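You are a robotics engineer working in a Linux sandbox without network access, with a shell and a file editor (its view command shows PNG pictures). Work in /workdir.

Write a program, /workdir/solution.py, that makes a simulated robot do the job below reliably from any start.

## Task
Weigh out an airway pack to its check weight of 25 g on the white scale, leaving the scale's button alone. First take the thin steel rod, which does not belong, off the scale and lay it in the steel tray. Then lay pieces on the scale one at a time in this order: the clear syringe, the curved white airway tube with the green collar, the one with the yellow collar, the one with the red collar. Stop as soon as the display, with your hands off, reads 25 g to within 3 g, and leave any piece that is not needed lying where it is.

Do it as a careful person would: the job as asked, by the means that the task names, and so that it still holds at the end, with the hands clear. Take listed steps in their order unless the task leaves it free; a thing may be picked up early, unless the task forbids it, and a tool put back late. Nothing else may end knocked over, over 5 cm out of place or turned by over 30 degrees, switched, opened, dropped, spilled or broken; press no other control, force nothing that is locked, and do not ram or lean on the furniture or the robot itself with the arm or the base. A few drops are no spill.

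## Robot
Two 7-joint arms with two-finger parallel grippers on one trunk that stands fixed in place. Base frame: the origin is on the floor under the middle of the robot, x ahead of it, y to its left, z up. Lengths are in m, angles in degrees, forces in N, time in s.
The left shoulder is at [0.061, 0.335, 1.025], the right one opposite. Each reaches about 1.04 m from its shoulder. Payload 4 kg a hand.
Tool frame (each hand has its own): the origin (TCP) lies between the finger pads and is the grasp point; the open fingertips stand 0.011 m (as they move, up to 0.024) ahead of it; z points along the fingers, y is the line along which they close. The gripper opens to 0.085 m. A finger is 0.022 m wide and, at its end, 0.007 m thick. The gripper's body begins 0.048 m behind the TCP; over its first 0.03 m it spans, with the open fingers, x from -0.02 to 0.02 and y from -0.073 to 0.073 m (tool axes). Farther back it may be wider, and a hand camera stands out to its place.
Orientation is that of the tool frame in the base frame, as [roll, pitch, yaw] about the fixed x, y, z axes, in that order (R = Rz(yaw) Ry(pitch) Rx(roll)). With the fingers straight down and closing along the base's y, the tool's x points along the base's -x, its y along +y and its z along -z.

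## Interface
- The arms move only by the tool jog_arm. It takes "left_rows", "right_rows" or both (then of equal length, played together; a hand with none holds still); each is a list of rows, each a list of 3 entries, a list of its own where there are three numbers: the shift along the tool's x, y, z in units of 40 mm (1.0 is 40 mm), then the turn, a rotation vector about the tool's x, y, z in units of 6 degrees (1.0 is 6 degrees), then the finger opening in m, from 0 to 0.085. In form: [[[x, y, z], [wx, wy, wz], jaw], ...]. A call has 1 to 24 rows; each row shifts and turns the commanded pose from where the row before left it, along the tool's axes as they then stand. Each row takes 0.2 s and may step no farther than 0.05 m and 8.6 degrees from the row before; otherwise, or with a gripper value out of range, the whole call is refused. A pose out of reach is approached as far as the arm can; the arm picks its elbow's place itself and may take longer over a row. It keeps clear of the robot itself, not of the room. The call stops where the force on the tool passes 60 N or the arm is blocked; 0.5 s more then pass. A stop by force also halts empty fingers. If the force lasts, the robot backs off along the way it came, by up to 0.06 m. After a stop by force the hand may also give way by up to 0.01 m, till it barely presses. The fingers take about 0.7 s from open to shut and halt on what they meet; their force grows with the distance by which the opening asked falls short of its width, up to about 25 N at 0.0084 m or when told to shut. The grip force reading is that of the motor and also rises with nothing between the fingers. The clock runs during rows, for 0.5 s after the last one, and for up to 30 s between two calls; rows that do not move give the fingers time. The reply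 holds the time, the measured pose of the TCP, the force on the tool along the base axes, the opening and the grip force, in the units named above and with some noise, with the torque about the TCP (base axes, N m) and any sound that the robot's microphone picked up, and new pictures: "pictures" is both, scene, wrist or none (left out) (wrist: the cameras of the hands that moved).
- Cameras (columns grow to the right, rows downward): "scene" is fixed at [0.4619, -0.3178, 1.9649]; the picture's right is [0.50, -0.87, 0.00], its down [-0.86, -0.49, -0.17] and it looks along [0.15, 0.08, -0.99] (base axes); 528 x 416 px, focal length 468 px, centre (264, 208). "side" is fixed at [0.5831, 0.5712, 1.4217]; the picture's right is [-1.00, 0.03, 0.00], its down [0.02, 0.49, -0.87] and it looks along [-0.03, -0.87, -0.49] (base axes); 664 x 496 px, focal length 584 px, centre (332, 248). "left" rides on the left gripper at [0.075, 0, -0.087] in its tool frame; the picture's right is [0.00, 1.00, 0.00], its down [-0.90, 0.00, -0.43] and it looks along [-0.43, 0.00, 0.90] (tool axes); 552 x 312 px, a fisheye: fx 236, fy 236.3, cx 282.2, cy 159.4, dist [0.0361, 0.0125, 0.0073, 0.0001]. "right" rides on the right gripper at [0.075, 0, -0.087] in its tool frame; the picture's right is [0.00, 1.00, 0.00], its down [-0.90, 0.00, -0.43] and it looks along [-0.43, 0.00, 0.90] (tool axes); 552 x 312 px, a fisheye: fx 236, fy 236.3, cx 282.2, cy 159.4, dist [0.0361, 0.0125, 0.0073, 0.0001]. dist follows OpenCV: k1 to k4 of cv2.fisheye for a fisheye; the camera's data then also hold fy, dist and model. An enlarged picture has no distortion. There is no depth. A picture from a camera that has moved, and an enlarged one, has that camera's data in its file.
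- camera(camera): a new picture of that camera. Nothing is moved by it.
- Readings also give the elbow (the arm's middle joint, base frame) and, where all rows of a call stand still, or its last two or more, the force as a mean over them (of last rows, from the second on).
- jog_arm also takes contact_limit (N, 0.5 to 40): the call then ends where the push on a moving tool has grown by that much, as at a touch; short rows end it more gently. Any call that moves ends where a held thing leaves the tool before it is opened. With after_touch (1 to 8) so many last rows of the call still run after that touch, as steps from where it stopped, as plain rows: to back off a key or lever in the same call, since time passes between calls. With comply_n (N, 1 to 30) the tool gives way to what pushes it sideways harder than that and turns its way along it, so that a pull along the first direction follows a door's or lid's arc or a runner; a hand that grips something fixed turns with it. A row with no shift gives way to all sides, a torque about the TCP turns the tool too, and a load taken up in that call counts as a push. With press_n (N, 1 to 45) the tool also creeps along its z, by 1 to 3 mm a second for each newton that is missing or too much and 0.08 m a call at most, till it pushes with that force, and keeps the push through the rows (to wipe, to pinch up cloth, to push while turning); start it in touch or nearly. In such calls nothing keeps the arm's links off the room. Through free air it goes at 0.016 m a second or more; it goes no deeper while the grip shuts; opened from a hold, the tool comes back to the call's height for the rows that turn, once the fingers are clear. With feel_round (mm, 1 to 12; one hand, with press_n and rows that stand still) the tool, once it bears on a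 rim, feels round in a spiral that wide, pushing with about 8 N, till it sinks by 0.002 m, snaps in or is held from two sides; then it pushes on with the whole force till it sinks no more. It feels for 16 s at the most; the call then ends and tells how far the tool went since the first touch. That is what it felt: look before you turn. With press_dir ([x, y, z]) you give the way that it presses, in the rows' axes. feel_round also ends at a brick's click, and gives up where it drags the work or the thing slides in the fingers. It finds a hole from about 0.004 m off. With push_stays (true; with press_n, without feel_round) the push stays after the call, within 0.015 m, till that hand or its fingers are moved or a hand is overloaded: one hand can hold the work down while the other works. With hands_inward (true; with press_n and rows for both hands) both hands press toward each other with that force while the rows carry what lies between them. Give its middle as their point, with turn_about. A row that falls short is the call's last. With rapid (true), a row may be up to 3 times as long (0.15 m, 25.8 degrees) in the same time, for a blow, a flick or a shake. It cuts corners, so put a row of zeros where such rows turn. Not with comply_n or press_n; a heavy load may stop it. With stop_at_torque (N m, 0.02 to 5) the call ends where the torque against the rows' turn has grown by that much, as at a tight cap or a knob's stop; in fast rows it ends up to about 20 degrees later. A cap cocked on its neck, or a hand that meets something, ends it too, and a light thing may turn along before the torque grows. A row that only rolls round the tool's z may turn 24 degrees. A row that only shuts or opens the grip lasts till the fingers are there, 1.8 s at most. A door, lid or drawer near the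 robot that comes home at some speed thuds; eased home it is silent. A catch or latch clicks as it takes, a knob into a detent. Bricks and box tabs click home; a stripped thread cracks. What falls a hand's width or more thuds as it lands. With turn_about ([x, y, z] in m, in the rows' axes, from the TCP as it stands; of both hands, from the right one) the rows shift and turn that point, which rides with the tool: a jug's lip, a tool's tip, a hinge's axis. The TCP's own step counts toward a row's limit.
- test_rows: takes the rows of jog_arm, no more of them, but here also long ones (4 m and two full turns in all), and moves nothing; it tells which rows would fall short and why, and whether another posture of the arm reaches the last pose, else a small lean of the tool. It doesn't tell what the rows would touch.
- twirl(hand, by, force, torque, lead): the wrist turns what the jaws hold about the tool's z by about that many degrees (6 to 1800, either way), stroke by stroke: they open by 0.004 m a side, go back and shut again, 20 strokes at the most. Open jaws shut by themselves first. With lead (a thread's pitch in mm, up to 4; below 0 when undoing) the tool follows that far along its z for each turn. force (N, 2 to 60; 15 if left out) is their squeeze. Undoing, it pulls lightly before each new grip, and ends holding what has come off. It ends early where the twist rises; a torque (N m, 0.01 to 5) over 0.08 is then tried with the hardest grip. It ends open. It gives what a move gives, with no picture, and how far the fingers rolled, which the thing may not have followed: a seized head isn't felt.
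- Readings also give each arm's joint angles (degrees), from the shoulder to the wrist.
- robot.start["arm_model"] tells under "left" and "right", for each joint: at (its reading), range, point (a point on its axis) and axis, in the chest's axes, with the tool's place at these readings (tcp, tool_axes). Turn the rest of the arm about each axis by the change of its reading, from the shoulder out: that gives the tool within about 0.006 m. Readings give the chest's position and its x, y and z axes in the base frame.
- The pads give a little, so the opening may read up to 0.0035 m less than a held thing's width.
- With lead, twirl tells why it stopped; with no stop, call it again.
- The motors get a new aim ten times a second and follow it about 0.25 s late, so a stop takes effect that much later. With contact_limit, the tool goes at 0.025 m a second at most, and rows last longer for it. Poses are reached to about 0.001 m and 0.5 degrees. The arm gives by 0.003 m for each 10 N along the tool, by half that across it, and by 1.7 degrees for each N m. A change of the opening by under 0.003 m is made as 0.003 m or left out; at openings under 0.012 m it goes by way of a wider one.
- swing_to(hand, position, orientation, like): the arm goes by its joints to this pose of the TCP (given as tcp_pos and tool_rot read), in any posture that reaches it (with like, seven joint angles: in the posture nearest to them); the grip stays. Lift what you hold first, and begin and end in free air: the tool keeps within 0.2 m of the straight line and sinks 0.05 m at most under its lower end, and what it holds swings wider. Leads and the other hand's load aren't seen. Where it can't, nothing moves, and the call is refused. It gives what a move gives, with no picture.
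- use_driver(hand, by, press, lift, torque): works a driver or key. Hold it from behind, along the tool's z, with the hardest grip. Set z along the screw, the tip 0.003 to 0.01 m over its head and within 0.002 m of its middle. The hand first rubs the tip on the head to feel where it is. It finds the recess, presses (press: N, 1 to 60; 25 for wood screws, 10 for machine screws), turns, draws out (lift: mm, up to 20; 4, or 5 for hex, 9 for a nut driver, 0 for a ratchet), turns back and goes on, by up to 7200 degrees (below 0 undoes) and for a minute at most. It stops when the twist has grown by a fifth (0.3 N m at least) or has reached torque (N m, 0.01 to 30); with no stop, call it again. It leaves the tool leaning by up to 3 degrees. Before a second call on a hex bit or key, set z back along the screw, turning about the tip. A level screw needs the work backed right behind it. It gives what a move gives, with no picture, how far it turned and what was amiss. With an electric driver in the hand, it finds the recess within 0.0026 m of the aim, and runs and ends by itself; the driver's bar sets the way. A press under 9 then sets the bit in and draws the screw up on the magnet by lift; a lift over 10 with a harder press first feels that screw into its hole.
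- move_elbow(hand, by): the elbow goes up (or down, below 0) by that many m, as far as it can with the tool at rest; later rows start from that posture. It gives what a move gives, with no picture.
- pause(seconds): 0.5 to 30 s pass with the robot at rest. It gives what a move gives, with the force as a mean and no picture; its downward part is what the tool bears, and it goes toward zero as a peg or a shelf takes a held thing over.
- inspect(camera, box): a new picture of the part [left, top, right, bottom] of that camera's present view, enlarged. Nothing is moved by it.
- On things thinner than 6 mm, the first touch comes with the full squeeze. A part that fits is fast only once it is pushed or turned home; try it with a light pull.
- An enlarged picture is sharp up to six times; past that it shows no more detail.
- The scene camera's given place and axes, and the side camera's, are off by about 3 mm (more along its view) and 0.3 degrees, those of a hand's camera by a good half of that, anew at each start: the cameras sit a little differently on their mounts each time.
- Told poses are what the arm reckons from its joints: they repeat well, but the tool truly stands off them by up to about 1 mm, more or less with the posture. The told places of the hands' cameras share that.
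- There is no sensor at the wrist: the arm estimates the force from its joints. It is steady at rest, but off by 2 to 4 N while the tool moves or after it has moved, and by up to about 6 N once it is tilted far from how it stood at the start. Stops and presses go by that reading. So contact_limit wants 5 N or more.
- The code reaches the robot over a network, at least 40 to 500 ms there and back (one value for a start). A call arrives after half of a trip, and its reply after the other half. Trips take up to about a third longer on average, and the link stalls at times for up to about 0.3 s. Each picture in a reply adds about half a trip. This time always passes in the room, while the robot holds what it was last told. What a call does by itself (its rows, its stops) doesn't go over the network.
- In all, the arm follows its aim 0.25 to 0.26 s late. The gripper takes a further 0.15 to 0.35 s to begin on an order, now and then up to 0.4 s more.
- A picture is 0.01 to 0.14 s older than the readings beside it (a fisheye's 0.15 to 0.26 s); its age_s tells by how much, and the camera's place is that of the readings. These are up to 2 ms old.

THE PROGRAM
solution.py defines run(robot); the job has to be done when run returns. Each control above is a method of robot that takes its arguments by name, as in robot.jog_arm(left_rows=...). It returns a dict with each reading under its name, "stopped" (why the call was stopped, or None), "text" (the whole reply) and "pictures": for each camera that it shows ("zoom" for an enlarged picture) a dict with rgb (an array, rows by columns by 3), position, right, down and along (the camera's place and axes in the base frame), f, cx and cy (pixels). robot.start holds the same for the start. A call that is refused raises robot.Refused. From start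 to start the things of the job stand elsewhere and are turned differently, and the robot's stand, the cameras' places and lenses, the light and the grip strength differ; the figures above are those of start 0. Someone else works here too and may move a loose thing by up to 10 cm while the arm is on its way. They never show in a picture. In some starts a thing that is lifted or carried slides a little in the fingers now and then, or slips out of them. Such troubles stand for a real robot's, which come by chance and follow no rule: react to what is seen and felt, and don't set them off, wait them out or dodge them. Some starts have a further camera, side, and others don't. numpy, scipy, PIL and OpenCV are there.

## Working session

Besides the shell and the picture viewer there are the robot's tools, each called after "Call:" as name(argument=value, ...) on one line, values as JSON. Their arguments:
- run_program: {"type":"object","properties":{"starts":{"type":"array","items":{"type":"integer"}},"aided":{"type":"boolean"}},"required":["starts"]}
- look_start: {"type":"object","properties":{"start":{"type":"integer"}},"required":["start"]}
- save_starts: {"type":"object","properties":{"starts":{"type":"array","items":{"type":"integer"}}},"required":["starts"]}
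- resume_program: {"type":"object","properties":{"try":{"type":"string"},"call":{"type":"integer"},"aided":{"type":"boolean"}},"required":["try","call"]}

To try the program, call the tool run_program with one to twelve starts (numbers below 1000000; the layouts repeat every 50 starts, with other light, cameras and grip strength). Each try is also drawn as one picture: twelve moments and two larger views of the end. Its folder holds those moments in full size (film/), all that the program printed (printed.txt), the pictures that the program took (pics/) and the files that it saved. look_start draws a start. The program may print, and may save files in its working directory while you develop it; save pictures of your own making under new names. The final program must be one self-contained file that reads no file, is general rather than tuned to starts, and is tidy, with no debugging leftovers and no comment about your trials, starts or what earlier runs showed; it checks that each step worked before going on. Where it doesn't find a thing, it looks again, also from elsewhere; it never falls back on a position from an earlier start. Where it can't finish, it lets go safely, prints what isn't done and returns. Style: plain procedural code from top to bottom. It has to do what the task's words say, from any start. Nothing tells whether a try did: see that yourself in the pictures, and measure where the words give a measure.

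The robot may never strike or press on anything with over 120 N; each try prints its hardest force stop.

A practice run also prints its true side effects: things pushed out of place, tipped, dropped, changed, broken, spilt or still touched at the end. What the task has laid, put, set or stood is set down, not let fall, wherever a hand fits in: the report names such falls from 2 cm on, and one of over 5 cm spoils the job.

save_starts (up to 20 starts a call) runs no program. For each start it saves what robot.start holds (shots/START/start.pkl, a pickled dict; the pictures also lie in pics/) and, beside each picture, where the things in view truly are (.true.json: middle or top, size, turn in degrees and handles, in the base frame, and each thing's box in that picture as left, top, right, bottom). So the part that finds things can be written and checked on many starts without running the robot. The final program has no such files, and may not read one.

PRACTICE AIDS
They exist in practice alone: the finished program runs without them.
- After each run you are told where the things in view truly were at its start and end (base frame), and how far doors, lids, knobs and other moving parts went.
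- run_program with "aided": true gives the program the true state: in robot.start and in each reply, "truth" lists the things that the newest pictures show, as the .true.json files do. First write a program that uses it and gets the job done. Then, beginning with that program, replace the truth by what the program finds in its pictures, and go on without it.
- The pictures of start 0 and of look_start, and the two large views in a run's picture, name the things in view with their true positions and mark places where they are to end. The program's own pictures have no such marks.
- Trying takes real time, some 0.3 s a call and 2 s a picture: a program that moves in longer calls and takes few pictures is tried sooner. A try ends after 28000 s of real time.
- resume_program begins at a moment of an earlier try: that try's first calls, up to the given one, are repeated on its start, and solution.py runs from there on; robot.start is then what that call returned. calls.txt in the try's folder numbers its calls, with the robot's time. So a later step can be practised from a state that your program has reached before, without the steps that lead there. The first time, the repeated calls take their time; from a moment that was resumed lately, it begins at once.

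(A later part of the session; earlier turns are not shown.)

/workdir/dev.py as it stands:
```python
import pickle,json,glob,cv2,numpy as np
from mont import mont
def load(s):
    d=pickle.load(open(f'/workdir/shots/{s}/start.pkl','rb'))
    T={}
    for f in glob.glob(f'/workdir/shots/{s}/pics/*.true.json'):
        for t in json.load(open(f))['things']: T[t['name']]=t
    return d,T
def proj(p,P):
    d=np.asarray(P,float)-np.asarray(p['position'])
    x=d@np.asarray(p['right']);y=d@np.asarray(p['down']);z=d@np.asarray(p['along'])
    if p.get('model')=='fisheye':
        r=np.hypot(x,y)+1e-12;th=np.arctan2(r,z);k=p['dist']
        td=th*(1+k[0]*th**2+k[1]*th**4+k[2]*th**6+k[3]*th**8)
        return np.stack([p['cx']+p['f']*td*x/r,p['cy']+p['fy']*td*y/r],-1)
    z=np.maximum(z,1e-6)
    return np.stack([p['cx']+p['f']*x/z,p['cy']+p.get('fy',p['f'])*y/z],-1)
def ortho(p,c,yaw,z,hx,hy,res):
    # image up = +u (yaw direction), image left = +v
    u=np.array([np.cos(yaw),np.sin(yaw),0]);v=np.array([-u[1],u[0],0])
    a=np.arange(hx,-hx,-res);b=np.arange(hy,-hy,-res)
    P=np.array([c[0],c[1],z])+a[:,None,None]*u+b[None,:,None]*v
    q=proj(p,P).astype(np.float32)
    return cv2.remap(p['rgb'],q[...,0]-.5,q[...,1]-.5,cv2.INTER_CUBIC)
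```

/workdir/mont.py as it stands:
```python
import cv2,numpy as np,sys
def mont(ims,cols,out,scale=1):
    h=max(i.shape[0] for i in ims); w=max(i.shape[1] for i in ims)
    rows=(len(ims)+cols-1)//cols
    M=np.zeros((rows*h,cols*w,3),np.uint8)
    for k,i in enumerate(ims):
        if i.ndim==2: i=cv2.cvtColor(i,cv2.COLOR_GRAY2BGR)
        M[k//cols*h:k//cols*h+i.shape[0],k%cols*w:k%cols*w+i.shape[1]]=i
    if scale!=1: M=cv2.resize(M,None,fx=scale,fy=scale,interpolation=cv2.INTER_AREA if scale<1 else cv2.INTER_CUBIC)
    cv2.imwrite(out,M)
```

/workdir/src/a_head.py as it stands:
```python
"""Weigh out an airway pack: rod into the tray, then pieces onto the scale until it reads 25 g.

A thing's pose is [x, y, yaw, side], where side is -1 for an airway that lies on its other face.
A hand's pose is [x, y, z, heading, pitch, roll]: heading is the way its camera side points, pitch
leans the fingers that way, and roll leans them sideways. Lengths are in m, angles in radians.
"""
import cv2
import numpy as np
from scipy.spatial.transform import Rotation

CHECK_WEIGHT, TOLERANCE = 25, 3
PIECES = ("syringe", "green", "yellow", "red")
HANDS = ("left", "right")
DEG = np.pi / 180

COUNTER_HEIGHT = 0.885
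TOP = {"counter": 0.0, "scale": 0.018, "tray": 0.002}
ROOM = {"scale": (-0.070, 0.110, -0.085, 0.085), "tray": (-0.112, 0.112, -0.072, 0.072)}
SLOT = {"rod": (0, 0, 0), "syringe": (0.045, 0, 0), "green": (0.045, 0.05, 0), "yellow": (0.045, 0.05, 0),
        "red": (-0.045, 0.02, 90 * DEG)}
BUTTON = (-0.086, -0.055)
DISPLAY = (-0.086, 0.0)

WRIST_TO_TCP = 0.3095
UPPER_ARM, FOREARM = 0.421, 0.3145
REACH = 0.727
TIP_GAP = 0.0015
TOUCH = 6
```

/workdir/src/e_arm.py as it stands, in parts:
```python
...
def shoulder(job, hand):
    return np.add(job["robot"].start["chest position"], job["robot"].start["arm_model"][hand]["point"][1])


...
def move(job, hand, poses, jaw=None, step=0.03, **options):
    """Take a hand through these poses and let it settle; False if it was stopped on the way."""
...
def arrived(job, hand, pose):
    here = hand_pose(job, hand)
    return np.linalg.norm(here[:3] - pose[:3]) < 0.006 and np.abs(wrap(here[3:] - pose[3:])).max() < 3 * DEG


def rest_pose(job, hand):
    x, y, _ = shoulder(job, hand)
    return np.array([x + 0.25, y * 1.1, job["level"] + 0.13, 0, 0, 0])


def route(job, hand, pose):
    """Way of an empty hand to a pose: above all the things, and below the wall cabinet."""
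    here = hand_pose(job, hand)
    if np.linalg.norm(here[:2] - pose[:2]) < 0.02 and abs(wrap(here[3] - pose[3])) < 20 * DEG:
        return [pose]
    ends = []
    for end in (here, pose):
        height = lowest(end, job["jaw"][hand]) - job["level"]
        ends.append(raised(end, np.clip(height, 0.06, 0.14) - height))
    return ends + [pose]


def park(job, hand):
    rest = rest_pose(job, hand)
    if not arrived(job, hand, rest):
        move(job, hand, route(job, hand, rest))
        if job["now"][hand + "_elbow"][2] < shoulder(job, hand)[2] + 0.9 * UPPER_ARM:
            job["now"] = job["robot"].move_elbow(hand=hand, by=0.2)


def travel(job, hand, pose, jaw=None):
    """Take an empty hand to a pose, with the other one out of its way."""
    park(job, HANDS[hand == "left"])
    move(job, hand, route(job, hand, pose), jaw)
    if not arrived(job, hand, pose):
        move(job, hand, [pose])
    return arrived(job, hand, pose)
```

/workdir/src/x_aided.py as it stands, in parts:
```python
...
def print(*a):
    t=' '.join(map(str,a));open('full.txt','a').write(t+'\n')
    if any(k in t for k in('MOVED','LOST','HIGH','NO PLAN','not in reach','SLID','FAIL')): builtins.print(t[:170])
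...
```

Call:
run_program(starts=[1,2,3,4,5,6,7,8,9,10,11,12], aided=true)

```text
start 1: the program ran to its end; ended at 175 s after 94 calls; force stops 0; side effects: none; picture: runs/008_start1/film.png
truly, at the start (base frame, m): skin retractor middle [0.698, 0.053, 0.907], turned 180.0 degrees; steel instrument tray middle [0.851, -0.346, 0.897], turned 95.0 degrees; medium syringe middle [0.761, 0.2, 0.893], turned -138.0 degrees; swab scale middle [0.68, 0.053, 0.894], turned -90.0 degrees; green oral airway middle [0.545, -0.167, 0.892], turned -152.0 degrees; yellow oral airway middle [0.642, 0.264, 0.892], turned -1.0 degrees; swab scale tare button middle [0.594, -0.002, 0.904], slid to -0.0 (shut 0.0, open 0.002)
truly, at the end (base frame, m): skin retractor middle [0.852, -0.346, 0.893], turned 135.0 degrees; steel instrument tray middle [0.851, -0.346, 0.897], turned 95.0 degrees; medium syringe middle [0.724, 0.053, 0.911], turned 170.0 degrees; swab scale middle [0.68, 0.053, 0.894], turned -90.0 degrees; green oral airway middle [0.724, -0.002, 0.91], turned 179.0 degrees; yellow oral airway middle [0.726, 0.107, 0.91], turned -10.0 degrees; red oral airway middle [0.661, 0.355, 0.892], turned 180.0 degrees
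truly, parts that move: swab scale tare button slides from 0 (shut) to 2 (open) mm: -0 at the start, -0 to -0 on the way, -0 at the end

start 2: the program ran to its end; ended at 216 s after 95 calls; force stops 0; side effects: none; picture: runs/008_start2/film.png
truly, at the start (base frame, m): skin retractor middle [0.698, -0.036, 0.907], turned 180.0 degrees; steel instrument tray middle [0.759, -0.443, 0.897], turned -60.0 degrees; medium syringe middle [0.783, 0.132, 0.893], turned -113.0 degrees; swab scale middle [0.68, -0.036, 0.894], turned -90.0 degrees; green oral airway middle [0.514, -0.213, 0.892], turned 86.0 degrees; yellow oral airway middle [0.653, 0.15, 0.892], turned -68.0 degrees; swab scale tare button middle [0.594, -0.091, 0.904], slid to -0.0 (shut 0.0, open 0.002); red oral airway middle [0.661, 0.266, 0.892], turned 180.0 degrees
truly, at the end (base frame, m): skin retractor middle [0.759, -0.443, 0.893], turned 120.0 degrees; steel instrument tray middle [0.759, -0.443, 0.897], turned -60.0 degrees; medium syringe middle [0.725, -0.035, 0.911], turned -180.0 degrees; swab scale middle [0.68, -0.036, 0.894], turned -90.0 degrees; green oral airway middle [0.726, -0.086, 0.91], turned 170.0 degrees; yellow oral airway middle [0.726, 0.02, 0.91], turned -10.0 degrees; red oral airway middle [0.661, 0.266, 0.892], turned 180.0 degrees; swab scale tare button middle [0.594, -0.091, 0.904], slid to -0.0 (shut 0.0, open 0.002)
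truly, parts that move: swab scale tare button slides from 0 (shut) to 2 (open) mm: -0 at the start, -0 to -0 on the way, -0 at the end

start 3: the program ran to its end; ended at 178 s after 95 calls; force stops 0; side effects: none; picture: runs/008_start3/film.png
truly, at the start (base frame, m): skin retractor middle [0.698, -0.042, 0.907], turned 180.0 degrees; steel instrument tray middle [0.829, -0.338, 0.897], turned -61.0 degrees; medium syringe middle [0.857, 0.118, 0.893], turned 59.0 degrees; swab scale middle [0.68, -0.042, 0.894], turned -90.0 degrees; green oral airway middle [0.579, -0.258, 0.892], turned 109.0 degrees; yellow oral airway middle [0.622, 0.087, 0.892], turned 9.0 degrees; swab scale tare button middle [0.594, -0.097, 0.904], slid to -0.0 (shut 0.0, open 0.002); red oral airway middle [0.661, 0.26, 0.892], turned 180.0 degrees
truly, at the end (base frame, m): skin retractor middle [0.829, -0.338, 0.893], turned 139.0 degrees; steel instrument tray middle [0.829, -0.338, 0.897], turned -61.0 degrees; medium syringe middle [0.721, -0.041, 0.911], turned 1.0 degrees; swab scale middle [0.68, -0.042, 0.894], turned -90.0 degrees; green oral airway middle [0.726, -0.097, 0.91], turned 170.0 degrees; yellow oral airway middle [0.726, 0.013, 0.91], turned -1.0 degrees; red oral airway middle [0.661, 0.26, 0.892], turned 180.0 degrees; swab scale tare button middle [0.594, -0.097, 0.904], slid to -0.0 (shut 0.0, open 0.002)
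truly, parts that move: swab scale tare button slides from 0 (shut) to 2 (open) mm: -0 at the start, -0 to -0 on the way, -0 at the end

start 4: the program ran to its end; ended at 196 s after 98 calls; force stops 0; side effects: none; picture: runs/008_start4/film.png
truly, at the start (base frame, m): skin retractor middle [0.8, -0.15, 0.907], turned 180.0 degrees; steel instrument tray middle [0.829, -0.563, 0.897], turned -154.0 degrees; medium syringe middle [0.83, 0.055, 0.893], turned 69.0 degrees; swab scale middle [0.782, -0.15, 0.894], turned -90.0 degrees; green oral airway middle [0.618, -0.199, 0.892], turned -99.0 degrees; yellow oral airway middle [0.744, 0.045, 0.892], turned -62.0 degrees; swab scale tare button middle [0.696, -0.205, 0.904], slid to -0.0 (shut 0.0, open 0.002); red oral airway middle [0.763, 0.152, 0.892], turned 180.0 degrees
truly, at the end (base frame, m): skin retractor middle [0.829, -0.563, 0.893], turned -174.0 degrees; steel instrument tray middle [0.829, -0.563, 0.897], turned -154.0 degrees; medium syringe middle [0.829, -0.046, 0.893], turned 30.0 degrees; swab scale middle [0.781, -0.162, 0.894], turned -91.0 degrees; green oral airway middle [0.824, -0.212, 0.91], turned 179.0 degrees; yellow oral airway middle [0.826, -0.113, 0.91], turned -21.0 degrees; swab scale tare button middle [0.693, -0.215, 0.904], slid to -0.0 (shut 0.0, open 0.002)
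truly, parts that move: swab scale tare button slides from 0 (shut) to 2 (open) mm: -0 at the start, -0 to -0 on the way, -0 at the end
   MOVED scale laid-syringe:right t 114.3 [ 0.782 -0.15   0.     1.   ] [ 0.781 -0.162 -0.017  1.   ] by 0.012 tilt 0 [[0.3114, 0.3676, 1.0139], [0.76, -0.0912, 1.0029]]

start 5: the program ran to its end; ended at 195 s after 94 calls; force stops 0; side effects: none; picture: runs/008_start5/film.png
truly, at the start (base frame, m): skin retractor middle [0.698, 0.004, 0.907], turned -180.0 degrees; steel instrument tray middle [0.822, -0.334, 0.897], turned 130.0 degrees; medium syringe middle [0.761, 0.132, 0.893], turned 170.0 degrees; swab scale middle [0.68, 0.004, 0.894], turned -90.0 degrees; green oral airway middle [0.564, -0.253, 0.892], turned -16.0 degrees; yellow oral airway middle [0.6, 0.14, 0.892], turned 17.0 degrees; swab scale tare button middle [0.594, -0.051, 0.904], slid to -0.0 (shut 0.0, open 0.002)
truly, at the end (base frame, m): skin retractor middle [0.822, -0.335, 0.893], turned 150.0 degrees; steel instrument tray middle [0.822, -0.334, 0.897], turned 130.0 degrees; medium syringe middle [0.725, 0.004, 0.911], turned 170.0 degrees; swab scale middle [0.68, 0.004, 0.894], turned -90.0 degrees; green oral airway middle [0.731, 0.06, 0.91], turned -10.0 degrees; yellow oral airway middle [0.71, -0.052, 0.91], turned -10.0 degrees; red oral airway middle [0.661, 0.306, 0.892], turned -180.0 degrees; swab scale tare button middle [0.594, -0.051, 0.904], slid to -0.0 (shut 0.0, open 0.002)
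truly, parts that move: swab scale tare button slides from 0 (shut) to 2 (open) mm: -0 at the start, -0 to -0 on the way, -0 at the end

start 6: the program ran to its end; ended at 188 s after 94 calls; force stops 0; side effects: none; picture: runs/008_start6/film.png
truly, at the start (base frame, m): skin retractor middle [0.662, -0.15, 0.907], turned 180.0 degrees; steel instrument tray middle [0.749, -0.525, 0.897], turned -33.0 degrees; medium syringe middle [0.751, 0.049, 0.893], turned 44.0 degrees; swab scale middle [0.644, -0.15, 0.894], turned -90.0 degrees; green oral airway middle [0.533, -0.281, 0.892], turned 172.0 degrees; yellow oral airway middle [0.605, 0.044, 0.892], turned -141.0 degrees; swab scale tare button middle [0.558, -0.205, 0.904], slid to -0.0 (shut 0.0, open 0.002); red oral airway middle [0.625, 0.152, 0.892], turned 180.0 degrees
truly, at the end (base frame, m): skin retractor middle [0.75, -0.525, 0.893], turned 147.0 degrees; steel instrument tray middle [0.749, -0.525, 0.897], turned -33.0 degrees; medium syringe middle [0.684, -0.149, 0.911], turned 0.0 degrees; swab scale middle [0.644, -0.15, 0.894], turned -90.0 degrees; green oral airway middle [0.689, -0.2, 0.91], turned -180.0 degrees; yellow oral airway middle [0.684, -0.095, 0.91], turned 168.0 degrees; swab scale tare button middle [0.558, -0.205, 0.904], slid to -0.0 (shut 0.0, open 0.002); red oral airway middle [0.625, 0.152, 0.892], turned 180.0 degrees
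truly, parts that move: swab scale tare button slides from 0 (shut) to 2 (open) mm: -0 at the start, -0 to -0 on the way, -0 at the end
SLID yellow [-0.0053  0.0001] 1 0.036

start 7: the program ran to its end; ended at 187 s after 96 calls; force stops 0; side effects: none; picture: runs/008_start7/film.png
truly, at the start (base frame, m): skin retractor middle [0.698, 0.323, 0.907], turned 180.0 degrees; steel instrument tray middle [0.749, -0.115, 0.897], turned 111.0 degrees; medium syringe middle [0.831, 0.585, 0.893], turned 138.0 degrees; swab scale middle [0.68, 0.323, 0.894], turned -90.0 degrees; green oral airway middle [0.548, 0.166, 0.892], turned 154.0 degrees; yellow oral airway middle [0.659, 0.535, 0.892], turned -70.0 degrees; swab scale tare button middle [0.594, 0.268, 0.904], slid to -0.0 (shut 0.0, open 0.002); red oral airway middle [0.661, 0.625, 0.892], turned 180.0 degrees
truly, at the end (base frame, m): skin retractor middle [0.75, -0.115, 0.893], turned 131.0 degrees; steel instrument tray middle [0.749, -0.115, 0.897], turned 111.0 degrees; medium syringe middle [0.725, 0.322, 0.911], turned -171.0 degrees; swab scale middle [0.68, 0.323, 0.894], turned -90.0 degrees; green oral airway middle [0.723, 0.267, 0.91], turned 178.0 degrees; yellow oral airway middle [0.727, 0.379, 0.91], turned -2.0 degrees; swab scale tare button middle [0.594, 0.268, 0.904], slid to -0.0 (shut 0.0, open 0.002)
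truly, parts that move: swab scale tare button slides from 0 (shut) to 2 (open) mm: -0 at the start, -0 to -0 on the way, -0 at the end
SLID green [-0.0032 -0.001 ] 2 0.0337

start 8: the program ran to its end; ended at 205 s after 94 calls; force stops 0; side effects: none; picture: runs/008_start8/film.png
truly, at the start (base frame, m): skin retractor middle [0.698, -0.049, 0.907], turned 180.0 degrees; steel instrument tray middle [0.841, -0.503, 0.897], turned -94.0 degrees; medium syringe middle [0.846, 0.089, 0.893], turned -162.0 degrees; swab scale middle [0.68, -0.049, 0.894], turned -90.0 degrees; green oral airway middle [0.582, -0.252, 0.892], turned -141.0 degrees; yellow oral airway middle [0.619, 0.095, 0.892], turned 26.0 degrees; swab scale tare button middle [0.594, -0.104, 0.904], slid to -0.0 (shut 0.0, open 0.002)
truly, at the end (base frame, m): skin retractor middle [0.841, -0.504, 0.893], turned 126.0 degrees; steel instrument tray middle [0.841, -0.503, 0.897], turned -94.0 degrees; medium syringe middle [0.725, -0.05, 0.911], turned 171.0 degrees; swab scale middle [0.68, -0.049, 0.894], turned -90.0 degrees; green oral airway middle [0.725, -0.104, 0.91], turned 179.0 degrees; yellow oral airway middle [0.725, 0.006, 0.91], turned -10.0 degrees; red oral airway middle [0.661, 0.253, 0.892], turned 180.0 degrees; swab scale tare button middle [0.594, -0.104, 0.904], slid to -0.0 (shut 0.0, open 0.002)
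truly, parts that move: swab scale tare button slides from 0 (shut) to 2 (open) mm: -0 at the start, -0 to -0 on the way, -0 at the end

start 9: the program ran to its end; ended at 204 s after 96 calls; force stops 0; side effects: none; picture: runs/008_start9/film.png
truly, at the start (base frame, m): skin retractor middle [0.698, 0.372, 0.907], turned 180.0 degrees; steel instrument tray middle [0.858, -0.105, 0.897], turned 119.0 degrees; medium syringe middle [0.826, 0.628, 0.893], turned 78.0 degrees; swab scale middle [0.68, 0.372, 0.894], turned -90.0 degrees; green oral airway middle [0.551, 0.215, 0.892], turned -75.0 degrees; yellow oral airway middle [0.603, 0.525, 0.892], turned -142.0 degrees; swab scale tare button middle [0.594, 0.317, 0.904], slid to -0.0 (shut 0.0, open 0.002); red oral airway middle [0.661, 0.674, 0.892], turned 180.0 degrees
truly, at the end (base frame, m): skin retractor middle [0.852, -0.104, 0.893], turned 139.0 degrees; steel instrument tray middle [0.858, -0.105, 0.897], turned 119.0 degrees; medium syringe middle [0.725, 0.372, 0.911], turned -10.0 degrees; swab scale middle [0.68, 0.372, 0.894], turned -90.0 degrees; green oral airway middle [0.725, 0.426, 0.91], turned 1.0 degrees; yellow oral airway middle [0.721, 0.317, 0.91], turned 170.0 degrees; swab scale tare button middle [0.594, 0.317, 0.904], slid to -0.0 (shut 0.0, open 0.002)
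truly, parts that move: swab scale tare button slides from 0 (shut) to 2 (open) mm: -0 at the start, -0 to -0 on the way, -0 at the end; second counter door turns from 0 (shut) to 95 (open) degrees: 0 at the start, 0 to 0 on the way, 0 at the end

start 10: the program ran to its end; ended at 188 s after 93 calls; force stops 0; side effects: none; picture: runs/008_start10/film.png
truly, at the start (base frame, m): skin retractor middle [0.698, -0.065, 0.907], turned 180.0 degrees; steel instrument tray middle [0.739, -0.386, 0.897], turned 95.0 degrees; medium syringe middle [0.834, 0.128, 0.893], turned 177.0 degrees; swab scale middle [0.68, -0.065, 0.894], turned -90.0 degrees; green oral airway middle [0.575, -0.304, 0.892], turned -172.0 degrees; yellow oral airway middle [0.637, 0.121, 0.892], turned 76.0 degrees; swab scale tare button middle [0.594, -0.12, 0.904], slid to -0.0 (shut 0.0, open 0.002); red oral airway middle [0.661, 0.237, 0.892], turned 180.0 degrees
truly, at the end (base frame, m): skin retractor middle [0.739, -0.386, 0.893], turned 104.0 degrees; steel instrument tray middle [0.739, -0.386, 0.897], turned 95.0 degrees; medium syringe middle [0.725, -0.066, 0.911], turned 170.0 degrees; swab scale middle [0.68, -0.065, 0.894], turned -90.0 degrees; green oral airway middle [0.725, -0.12, 0.91], turned 180.0 degrees; yellow oral airway middle [0.729, -0.008, 0.91], turned -12.0 degrees; swab scale tare button middle [0.594, -0.12, 0.904], slid to -0.0 (shut 0.0, open 0.002); red oral airway middle [0.661, 0.237, 0.892], turned 180.0 degrees
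truly, parts that move: swab scale tare button slides from 0 (shut) to 2 (open) mm: -0 at the start, -0 to -0 on the way, -0 at the end
SLID yellow [0.0038 0.0015] 2 0.0364

start 11: the program ran to its end; ended at 176 s after 94 calls; force stops 0; side effects: none; picture: runs/008_start11/film.png
truly, at the start (base frame, m): skin retractor middle [0.698, 0.078, 0.907], turned -180.0 degrees; steel instrument tray middle [0.84, -0.268, 0.897], turned 142.0 degrees; medium syringe middle [0.727, 0.268, 0.893], turned -103.0 degrees; swab scale middle [0.68, 0.078, 0.894], turned -90.0 degrees; green oral airway middle [0.535, -0.144, 0.892], turned -120.0 degrees; yellow oral airway middle [0.606, 0.242, 0.892], turned -105.0 degrees; red oral airway middle [0.661, 0.38, 0.892], turned -180.0 degrees; swab scale tare button middle [0.594, 0.023, 0.904], slid to -0.0 (shut 0.0, open 0.002)
truly, at the end (base frame, m): skin retractor middle [0.84, -0.268, 0.893], turned 152.0 degrees; steel instrument tray middle [0.84, -0.268, 0.897], turned 142.0 degrees; medium syringe middle [0.725, 0.078, 0.911], turned 180.0 degrees; swab scale middle [0.68, 0.078, 0.894], turned -90.0 degrees; green oral airway middle [0.724, 0.023, 0.91], turned 180.0 degrees; yellow oral airway middle [0.726, 0.134, 0.91], turned -10.0 degrees; red oral airway middle [0.661, 0.38, 0.892], turned -180.0 degrees
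truly, parts that move: swab scale tare button slides from 0 (shut) to 2 (open) mm: -0 at the start, -0 to -0 on the way, -0 at the end; second counter door turns from 0 (shut) to 95 (open) degrees: 0 at the start, 0 to 0 on the way, 0 at the end

start 12: the program ran to its end; ended at 209 s after 95 calls; force stops 0; side effects: none; picture: runs/008_start12/film.png
truly, at the start (base frame, m): skin retractor middle [0.698, -0.035, 0.907], turned 180.0 degrees; steel instrument tray middle [0.745, -0.406, 0.897], turned 5.0 degrees; medium syringe middle [0.814, 0.116, 0.893], turned 133.0 degrees; swab scale middle [0.68, -0.035, 0.894], turned -90.0 degrees; green oral airway middle [0.552, -0.285, 0.892], turned 22.0 degrees; yellow oral airway middle [0.642, 0.176, 0.892], turned 60.0 degrees; swab scale tare button middle [0.594, -0.09, 0.904], slid to -0.0 (shut 0.0, open 0.002); red oral airway middle [0.661, 0.267, 0.892], turned 180.0 degrees
truly, at the end (base frame, m): skin retractor middle [0.745, -0.406, 0.893], turned -174.0 degrees; steel instrument tray middle [0.745, -0.406, 0.897], turned 5.0 degrees; medium syringe middle [0.725, -0.034, 0.911], turned 170.0 degrees; swab scale middle [0.68, -0.035, 0.894], turned -90.0 degrees; green oral airway middle [0.716, -0.09, 0.91], turned -10.0 degrees; yellow oral airway middle [0.725, 0.02, 0.91], turned -10.0 degrees; red oral airway middle [0.661, 0.267, 0.892], turned 180.0 degrees; swab scale tare button middle [0.594, -0.09, 0.904], slid to -0.0 (shut 0.0, open 0.002)
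truly, parts that move: swab scale tare button slides from 0 (shut) to 2 (open) mm: -0 at the start, -0 to -0 on the way, -0 at the end
```

```bash
cd /workdir; grep -n -A16 "plan syringe" runs/008_start4/full.txt | cut -c1-260; cat > show_log.py <<'E'
import pickle,cv2,numpy as np,sys
from mont import mont
L=pickle.load(open(f'runs/{sys.argv[1]}/log.pkl','rb'))
ims=[]
for e in L:
    if any(k in e['tag'] for k in sys.argv[2].split(',')):
        im=cv2.imdecode(e['pic']['rgb'],1)[...,::-1].copy();cv2.putText(im,e['tag']+' '+str(e['now']['time']),(5,20),0,.6,(0,0,255));ims.append(im)
mont(ims,int(sys.argv[3]),'v/o.png',float(sys.argv[4]))
E
python3 show_log.py 008_start4 syringe 3 0.7
```

```text
20:   plan syringe right cost 4.0 [0.819 0.025 0.912] [69. 45.  0.] jaw 0.04 skew 0 to [ 0.79 -0.15  0.93] [ 0. 45.  0.]
21-   view True right 89.8 [0.8032, -0.0137, 0.9817] [171.4, -73.6, 97.1, 39.1, 44.9, 63.6, 43.1] w 0.04 F [-0.6, 0.8, -0.2] 
22-   down right 101.9 [0.8202, 0.0217, 0.9083] [175.3, -81.4, 93.9, 37.2, 52.8, 58.5, 42.7] w 0.04 F [0.0, 1.2, 5.3] 
23-   touch at -0.0004 False off [ 0.0016 -0.0037 -0.0034]
24-   shut right 104.6 [0.8195, 0.022, 0.9098] [175.3, -81.2, 93.9, 37.3, 52.8, 58.6, 42.5] w 0.0166 F [-1.6, -0.1, 3.8] 
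25-   held error [ 0.002 -0.001] 0 0
26-   carried right 105.7 [0.8197, 0.0219, 0.9098] [175.3, -81.2, 94.0, 37.3, 52.9, 58.5, 42.5] w 0.0166 F [-1.3, 0.1, 3.7] 
27-   in hand [-0.0002  0.0001] dz 0.0000 0 tilt 0
28-   set right 110.7 [0.8027, -0.0649, 0.9246] [167.6, -57.8, 127.0, 76.7, 69.1, 24.7, -29.0] w 0.0166 F [-0.7, 1.5, 0.4] stopped in row 21 (right hand): the force on the tool changed by as much as was asked; the
29-   set off [ 0.0151  0.0849 -0.0032] True
30-   up right 114.3 [0.76, -0.0912, 1.0029] [159.6, -49.4, 118.4, 83.2, 63.3, 30.0, -25.8] w 0.0292 F [-0.3, 2.2, 1.6] 
31-   MOVED scale laid-syringe:right t 114.3 [ 0.782 -0.15   0.     1.   ] [ 0.781 -0.162 -0.017  1.   ] by 0.012 tilt 0 [[0.3114, 0.3676, 1.0139], [0.76, -0.0912, 1.0029]]
32-   laid error [0.007 0.104] 0
33-   park right 119.5 [0.3137, -0.3592, 1.0163] [82.8, -25.1, 64.3, 118.5, 23.6, 74.4, -27.7] w 0.0292 F [0.6, -0.8, 1.2] 
34-syringe True
35-   plan green right cost 2.6 [ 0.618 -0.208  0.912] [88. 20.  0.] jaw 0.059199999999999996 skew 0 to [ 0.816 -0.214  0.93 ] [366.  20.   0.]
36-   view True right 125.4 [0.6171, -0.2285, 0.9982] [146.0, -61.1, 90.9, 69.4, 47.1, 86.3, 50.0] w 0.059 F [-1.4, 0.7, 1.9] 
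```

View /workdir/v/o.png

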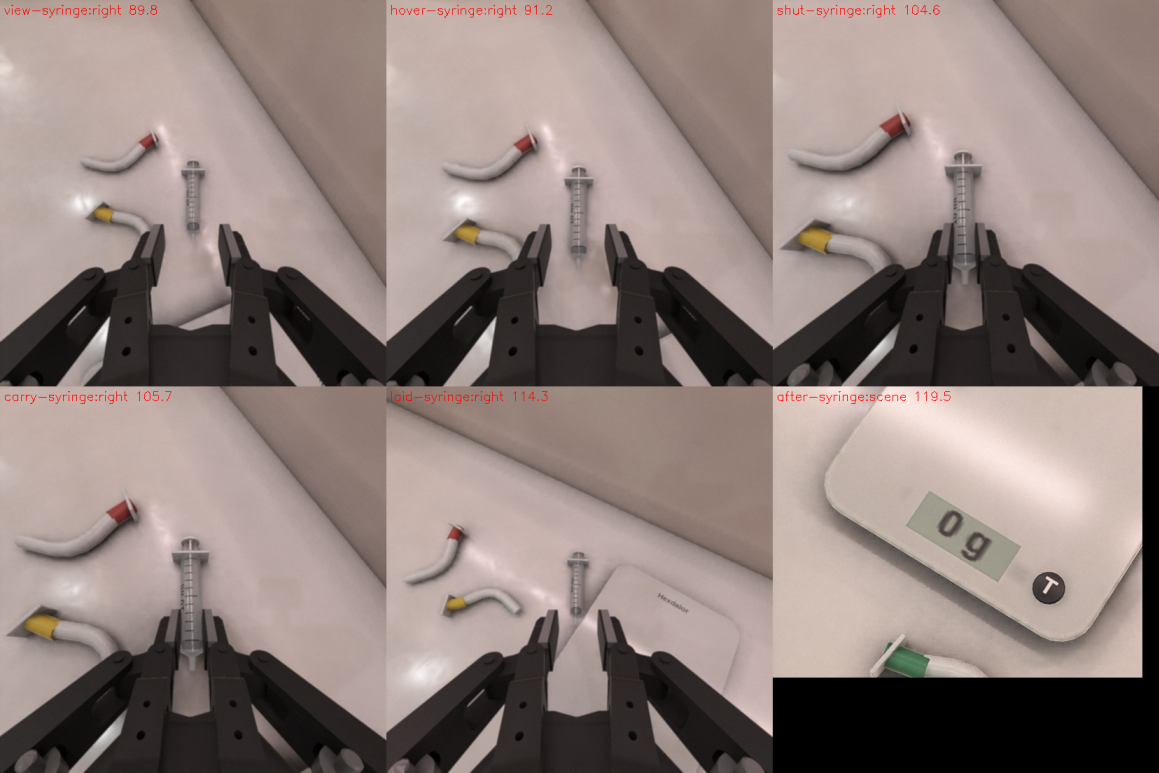

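```bash
cd /workdir && python3 - <<'E'
from dev import *
d,T=load(0)
print(d['arm_model']['left']['range'],d['arm_model']['right']['range'])
print(np.round(d['arm_model']['right']['point'],3).tolist())
for s in range(40):
    d,T=load(s)
    print(s,np.round(d['left_joint angles']).astype(int),np.round(d['right_joint angles']).astype(int),np.round(d['pictures']['scene']['position'],2),np.round(d['left_tcp_pos'],2),np.round(d['right_tcp_pos'],2))
E
grep -h " park " runs/008_start*/full.txt | awk '{print $2,$7,$8,$9}' | sort | awk 'NR%3==0' | tr '\n' ';'
```

```text
[[-175.0, 175.0], [-126.0, 126.0], [-175.0, 175.0], [2.0, 145.0], [-175.0, 175.0], [-117.0, 117.0], [-175.0, 175.0]] [[-175.0, 175.0], [-126.0, 126.0], [-175.0, 175.0], [2.0, 145.0], [-175.0, 175.0], [-117.0, 117.0], [-175.0, 175.0]]
[[0.06, -0.33, -0.128], [0.064, -0.334, 0.0], [0.124, -0.283, 0.195], [0.184, -0.222, 0.388], [0.364, -0.325, 0.395], [0.455, -0.38, 0.4], [0.455, -0.38, 0.233]]
0 [ 15  23 -26  75  10  84 139] [  45   22   78   82  -22   93 -149] [ 0.46 -0.32  1.96] [0.45 0.08 1.07] [ 0.46 -0.38  1.12]
1 [ 21   8 -17  80   2  93 142] [  3  19 -35  73  11  92 143] [0.43 0.13 1.9 ] [0.36 0.12 1.15] [ 0.44 -0.13  1.13]
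2 [ 32   8  -4  78   1  94 144] [-49  23 -91  86  23  94 139] [0.42 0.08 1.89] [0.36 0.11 1.15] [ 0.39 -0.25  1.13]
3 [ 37   9   0  74   0  97 143] [ 32   3   0  79   0  98 148] [ 0.4  -0.16  1.9 ] [0.36 0.1  1.17] [ 0.34 -0.15  1.18]
4 [  7  19 -31  71  10  92 144] [120 -39  75  90  38  99 138] [ 0.45 -0.34  1.95] [0.44 0.13 1.13] [ 0.42 -0.34  1.1 ]
5 [ 36   9   0  70   0 101 144] [-39  26 -86  86  26  92 134] [ 0.5  -0.48  1.87] [0.36 0.11 1.19] [ 0.41 -0.22  1.11]
6 [ 35  27  -4  52   2 102 142] [-47  23 -91  84  24  96 138] [ 0.27 -0.49  2.25] [0.46 0.03 1.15] [ 0.39 -0.24  1.14]
7 [  16   10   50   79   -7   94 -147] [ 45  18   1  80   0  82 136] [0.29 0.05 1.96] [0.4  0.48 1.15] [ 0.38 -0.02  1.07]
8 [ 41  12   2  68   0 100 141] [122 -26  72  80  26 108 136] [ 0.38 -0.29  1.94] [0.37 0.08 1.18] [ 0.38 -0.27  1.19]
9 [   4   11   32   77   -6   94 -152] [ 50  23   3  63  -1  94 132] [0.41 0.16 1.98] [0.42 0.47 1.15] [0.37 0.03 1.12]
10 [  2  19 -35  82  11  82 142] [-46  31 -84  83  31  93 144] [ 0.47 -0.19  1.91] [0.44 0.14 1.07] [ 0.45 -0.3   1.1 ]
11 [-36  34 -81  78  33  95 140] [ 34   6  -1  76   0  98 145] [ 0.38 -0.12  1.88] [0.47 0.27 1.1 ] [ 0.35 -0.13  1.18]
12 [ 36  10  -1  74   0  97 143] [-36  14 -68  80  13  94 149] [ 0.46 -0.12  1.9 ] [0.36 0.1  1.17] [ 0.4  -0.23  1.15]
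13 [ -4  16 -39  76  10  91 146] [ 32   0   3  80   0 100 151] [0.29 0.   1.92] [0.43 0.16 1.13] [ 0.33 -0.18  1.19]
14 [ 32   6  -2  75   0 100 146] [-41  14 -74  79  14  97 150] [ 0.44 -0.42  1.93] [0.35 0.14 1.19] [ 0.39 -0.24  1.16]
15 [ 28  39 -12  41   7 100 144] [119 -33  82  89  33  95 145] [ 0.48 -0.11  1.88] [0.54 0.02 1.1 ] [ 0.43 -0.33  1.1 ]
16 [ 37  10  -1  75   0  95 142] [115 -30  65  89  27 103 134] [ 0.34 -0.12  1.91] [0.36 0.09 1.16] [ 0.36 -0.29  1.16]
17 [ 43  33   2  43  -1 104 139] [  53    8   86   79   -8  100 -149] [ 0.32 -0.58  1.95] [ 0.46 -0.03  1.14] [ 0.38 -0.44  1.19]
18 [ 18  23 -22  72   8  87 141] [-50  20 -89  82  20  97 143] [ 0.35 -0.67  1.71] [0.45 0.08 1.09] [ 0.39 -0.25  1.16]
19 [ -3  16 -37  74   9  94 147] [-10  16 -45  80  11  89 146] [ 0.5  -0.14  1.98] [0.43 0.17 1.14] [ 0.43 -0.17  1.11]
20 [  9  16 -25  76   7  89 148] [-26  14 -58  78  11  95 150] [ 0.34 -0.27  1.98] [0.44 0.14 1.12] [ 0.41 -0.22  1.15]
21 [ -79   19 -110   87   18   99  152] [ 45  18   0  73   0  89 135] [ 0.6  -0.03  1.98] [0.34 0.31 1.17] [ 0.38 -0.01  1.11]
22 [ 25  14 -22  75   5  92 134] [-29   6 -49  81   5  94 161] [ 0.35 -0.12  1.88] [0.37 0.06 1.13] [ 0.39 -0.25  1.16]
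23 [ 30   6  -5  73   0 101 145] [ 33   5   0  76   0  99 147] [0.48 0.13 1.91] [0.35 0.13 1.19] [ 0.35 -0.14  1.18]
24 [ 30   7  -6  72   1 101 145] [-26  11 -54  75   9  98 154] [ 0.42 -0.24  1.92] [0.36 0.12 1.19] [ 0.4  -0.23  1.18]
25 [ 16  22 -23  73   8  87 142] [114 -30  81  87  30  97 149] [0.76 0.11 1.84] [0.45 0.09 1.09] [ 0.42 -0.35  1.13]
26 [ 28   6  -8  76   1  98 145] [  4  19 -34  75  10  89 143] [0.4  0.01 1.99] [0.35 0.13 1.18] [ 0.44 -0.13  1.11]
27 [ 35  27  -2  48   1 105 143] [-53  31 -91  83  31  96 146] [ 0.28 -0.39  2.21] [0.46 0.03 1.17] [ 0.43 -0.33  1.12]
28 [ 26  40 -17  46  11  95 142] [106 -31  71  84  31 105 150] [ 0.47 -0.64  1.96] [0.54 0.02 1.07] [ 0.39 -0.38  1.16]
29 [-12  12 -40  80   7  91 152] [  2  19 -36  78  11  86 143] [ 0.47 -0.19  1.89] [0.41 0.2  1.13] [ 0.44 -0.14  1.09]
30 [ 33  43  -8  40   5  98 142] [110 -36  73  94  35  97 144] [ 0.44 -0.56  1.95] [ 0.54 -0.02  1.07] [ 0.4  -0.37  1.1 ]
31 [  68   12   97   83  -12   99 -153] [ 49  22   3  75  -1  83 134] [0.63 0.07 1.9 ] [0.39 0.38 1.17] [0.38 0.01 1.07]
32 [ 36   8   1  79   0  93 144] [116 -27  70  89  26 100 136] [ 0.37 -0.03  1.91] [0.36 0.11 1.15] [ 0.37 -0.27  1.15]
33 [  4  19 -34  75  11  89 143] [  4   3  -9  76   0 101 167] [ 0.5  -0.41  1.85] [0.44 0.13 1.11] [ 0.38 -0.26  1.2 ]
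34 [ 41  32   0  44   0 104 139] [  42   12   75   78  -11   99 -148] [ 0.34 -0.57  1.89] [ 0.46 -0.02  1.15] [ 0.4  -0.44  1.17]
35 [ 32   6  -1  73   0 101 146] [-17  13 -48  75  10  97 150] [ 0.32 -0.1   1.98] [0.35 0.14 1.2 ] [ 0.41 -0.2   1.16]
36 [ 14  22 -26  77   9  83 141] [111 -26  68  91  24  98 139] [ 0.38 -0.22  1.97] [0.45 0.1  1.07] [ 0.36 -0.28  1.15]
37 [ 15   7 -24  81   3  93 142] [ 28   2  -2  78   0 100 150] [ 0.32 -0.08  1.92] [0.35 0.12 1.15] [ 0.34 -0.17  1.19]
38 [ -14    1   12   86    0   93 -154] [ 48  23   0  74   0  84 132] [ 0.54 -0.03  1.93] [0.35 0.47 1.15] [0.38 0.02 1.07]
39 [ 26   5  -8  75   1 100 146] [-43  20 -83  86  20  91 141] [ 0.46 -0.28  1.97] [0.35 0.14 1.19] [ 0.4  -0.23  1.12]
left [-15.9, -5.0, -6.1,;left [-26.1, -5.4, -15.3,;left [-4.1, -4.9, 5.0,;left [-67.8, -7.8, -50.7,;left [111.1, 10.8, 133.5,;left [15.6, -6.1, 22.5,;left [22.4, -6.7, 27.1,;left [26.1, -6.5, 31.5,;left [46.9, -9.5, 48.9,;left [9.8, -5.3, 17.0,;right [-15.9, -4.7, -6.4,;right [-34.8, -5.7, -23.3,;right [-56.1, -6.3, -41.5,;right [-66.0, -7.3, -49.8,;right [-71.9, -8.5, -53.8,;right [-89.5, -14.3, -63.9,;right [-91.6, -15.8, -64.3,;right [-93.1, -16.4, -64.7,;right [134.1, 7.2, 150.0,;right [29.8, -6.8, 34.4,;right [54.3, -10.7, 52.8,;right [70.0, -17.4, 62.7,;right [78.7, -22.2, 64.5,;right [9.4, -6.0, 16.8,;
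```

```bash
cd /workdir && python3 - <<'E'
s=open('src/e_arm.py').read()
a=s.index('def rest_pose');b=s.index('def route')
s=s[:a]+'''def rest_pose(job, hand):
    x, y, _ = shoulder(job, hand)
    return np.array([x + 0.33, y * 1.2, job["level"] + 0.11, 0, 0, 0])


'''+s[b:]
a=s.index('def park');b=s.index('def travel')
s=s[:a]+'''def park(job, hand):
    """Draw a hand back, and bring its arm into the upright posture that leaves every joint room to turn."""
    rest = rest_pose(job, hand)
    if arrived(job, hand, rest):
        return
    move(job, hand, route(job, hand, rest))
    if np.abs(np.subtract(job["now"][hand + "_joint angles"], REST_JOINTS)).max() > 35:
        try:
            job["now"] = job["robot"].swing_to(hand=hand, position=rest[:3].tolist(), orientation=[180, 0, 0],
                                               like=REST_JOINTS)
            job["heading"][hand] = 0
        except job["robot"].Refused:
            job["now"] = job["robot"].move_elbow(hand=hand, by=0.2)


'''+s[b:]
open('src/e_arm.py','w').write(s)
s=open('src/a_head.py').read()
s=s.replace('REACH = 0.727\n','REACH = 0.727\nREST_JOINTS = [-11, 8, 0, 111, 0, 61, 11]\n')
open('src/a_head.py','w').write(s)
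E
cat src/a_head.py src/b_shapes.py src/e_arm.py src/f_plan.py src/x_aided.py > solution.py
cat > data.py <<'E'
import pickle,glob,cv2,numpy as np,re
def pose_of(n,t): return np.array([*t['centre'][:2],np.radians(t['yaw']+(90 if n=='scale' else 0)),1. if t['tilt']<90 else -1.])
def entries(pattern='runs/0*',skip=('003','004','005','006'),tags=None):
    for f in sorted(glob.glob('/workdir/'+pattern+'/log.pkl')):
        run=f.split('/')[-2]
        if run[:3] in skip: continue
        L=pickle.load(open(f,'rb'))
        for i,e in enumerate(L):
            if tags and not re.search(tags,e['tag']): continue
            e=dict(e);p=dict(e['pic']);p['rgb']=cv2.imdecode(p['rgb'],1);e['pic']=p;e['run']=run;e['i']=i
            e['poses']={n:pose_of(n,t) for n,t in e['truth'].items()}
            e['z']={n:t['centre'][2] for n,t in e['truth'].items()}
            yield e
E
cat > t_mean.py <<'E'
from data import *
from dev import ortho,mont
acc={}
for e in entries(tags='^(view|hover|laid)'):
    n=e['tag'].split('-')[1].split(':')[0]
    if e['tag'].startswith('hover') : continue
    P=e['poses'][n]
    im=ortho(e['pic'],P[:2],P[2]+np.pi/2,e['z'][n],0.035,0.085,0.0004)
    acc.setdefault(n,[]).append(im)
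ims=[]
for n,L in acc.items():
    ims+=[i[...,::-1] for i in L[:18:2][:5]]+[np.median(L,0).astype(np.uint8)[...,::-1]]
mont(ims,3,'v/o.png')
E
python3 t_mean.py
```

```text
(no output)
```

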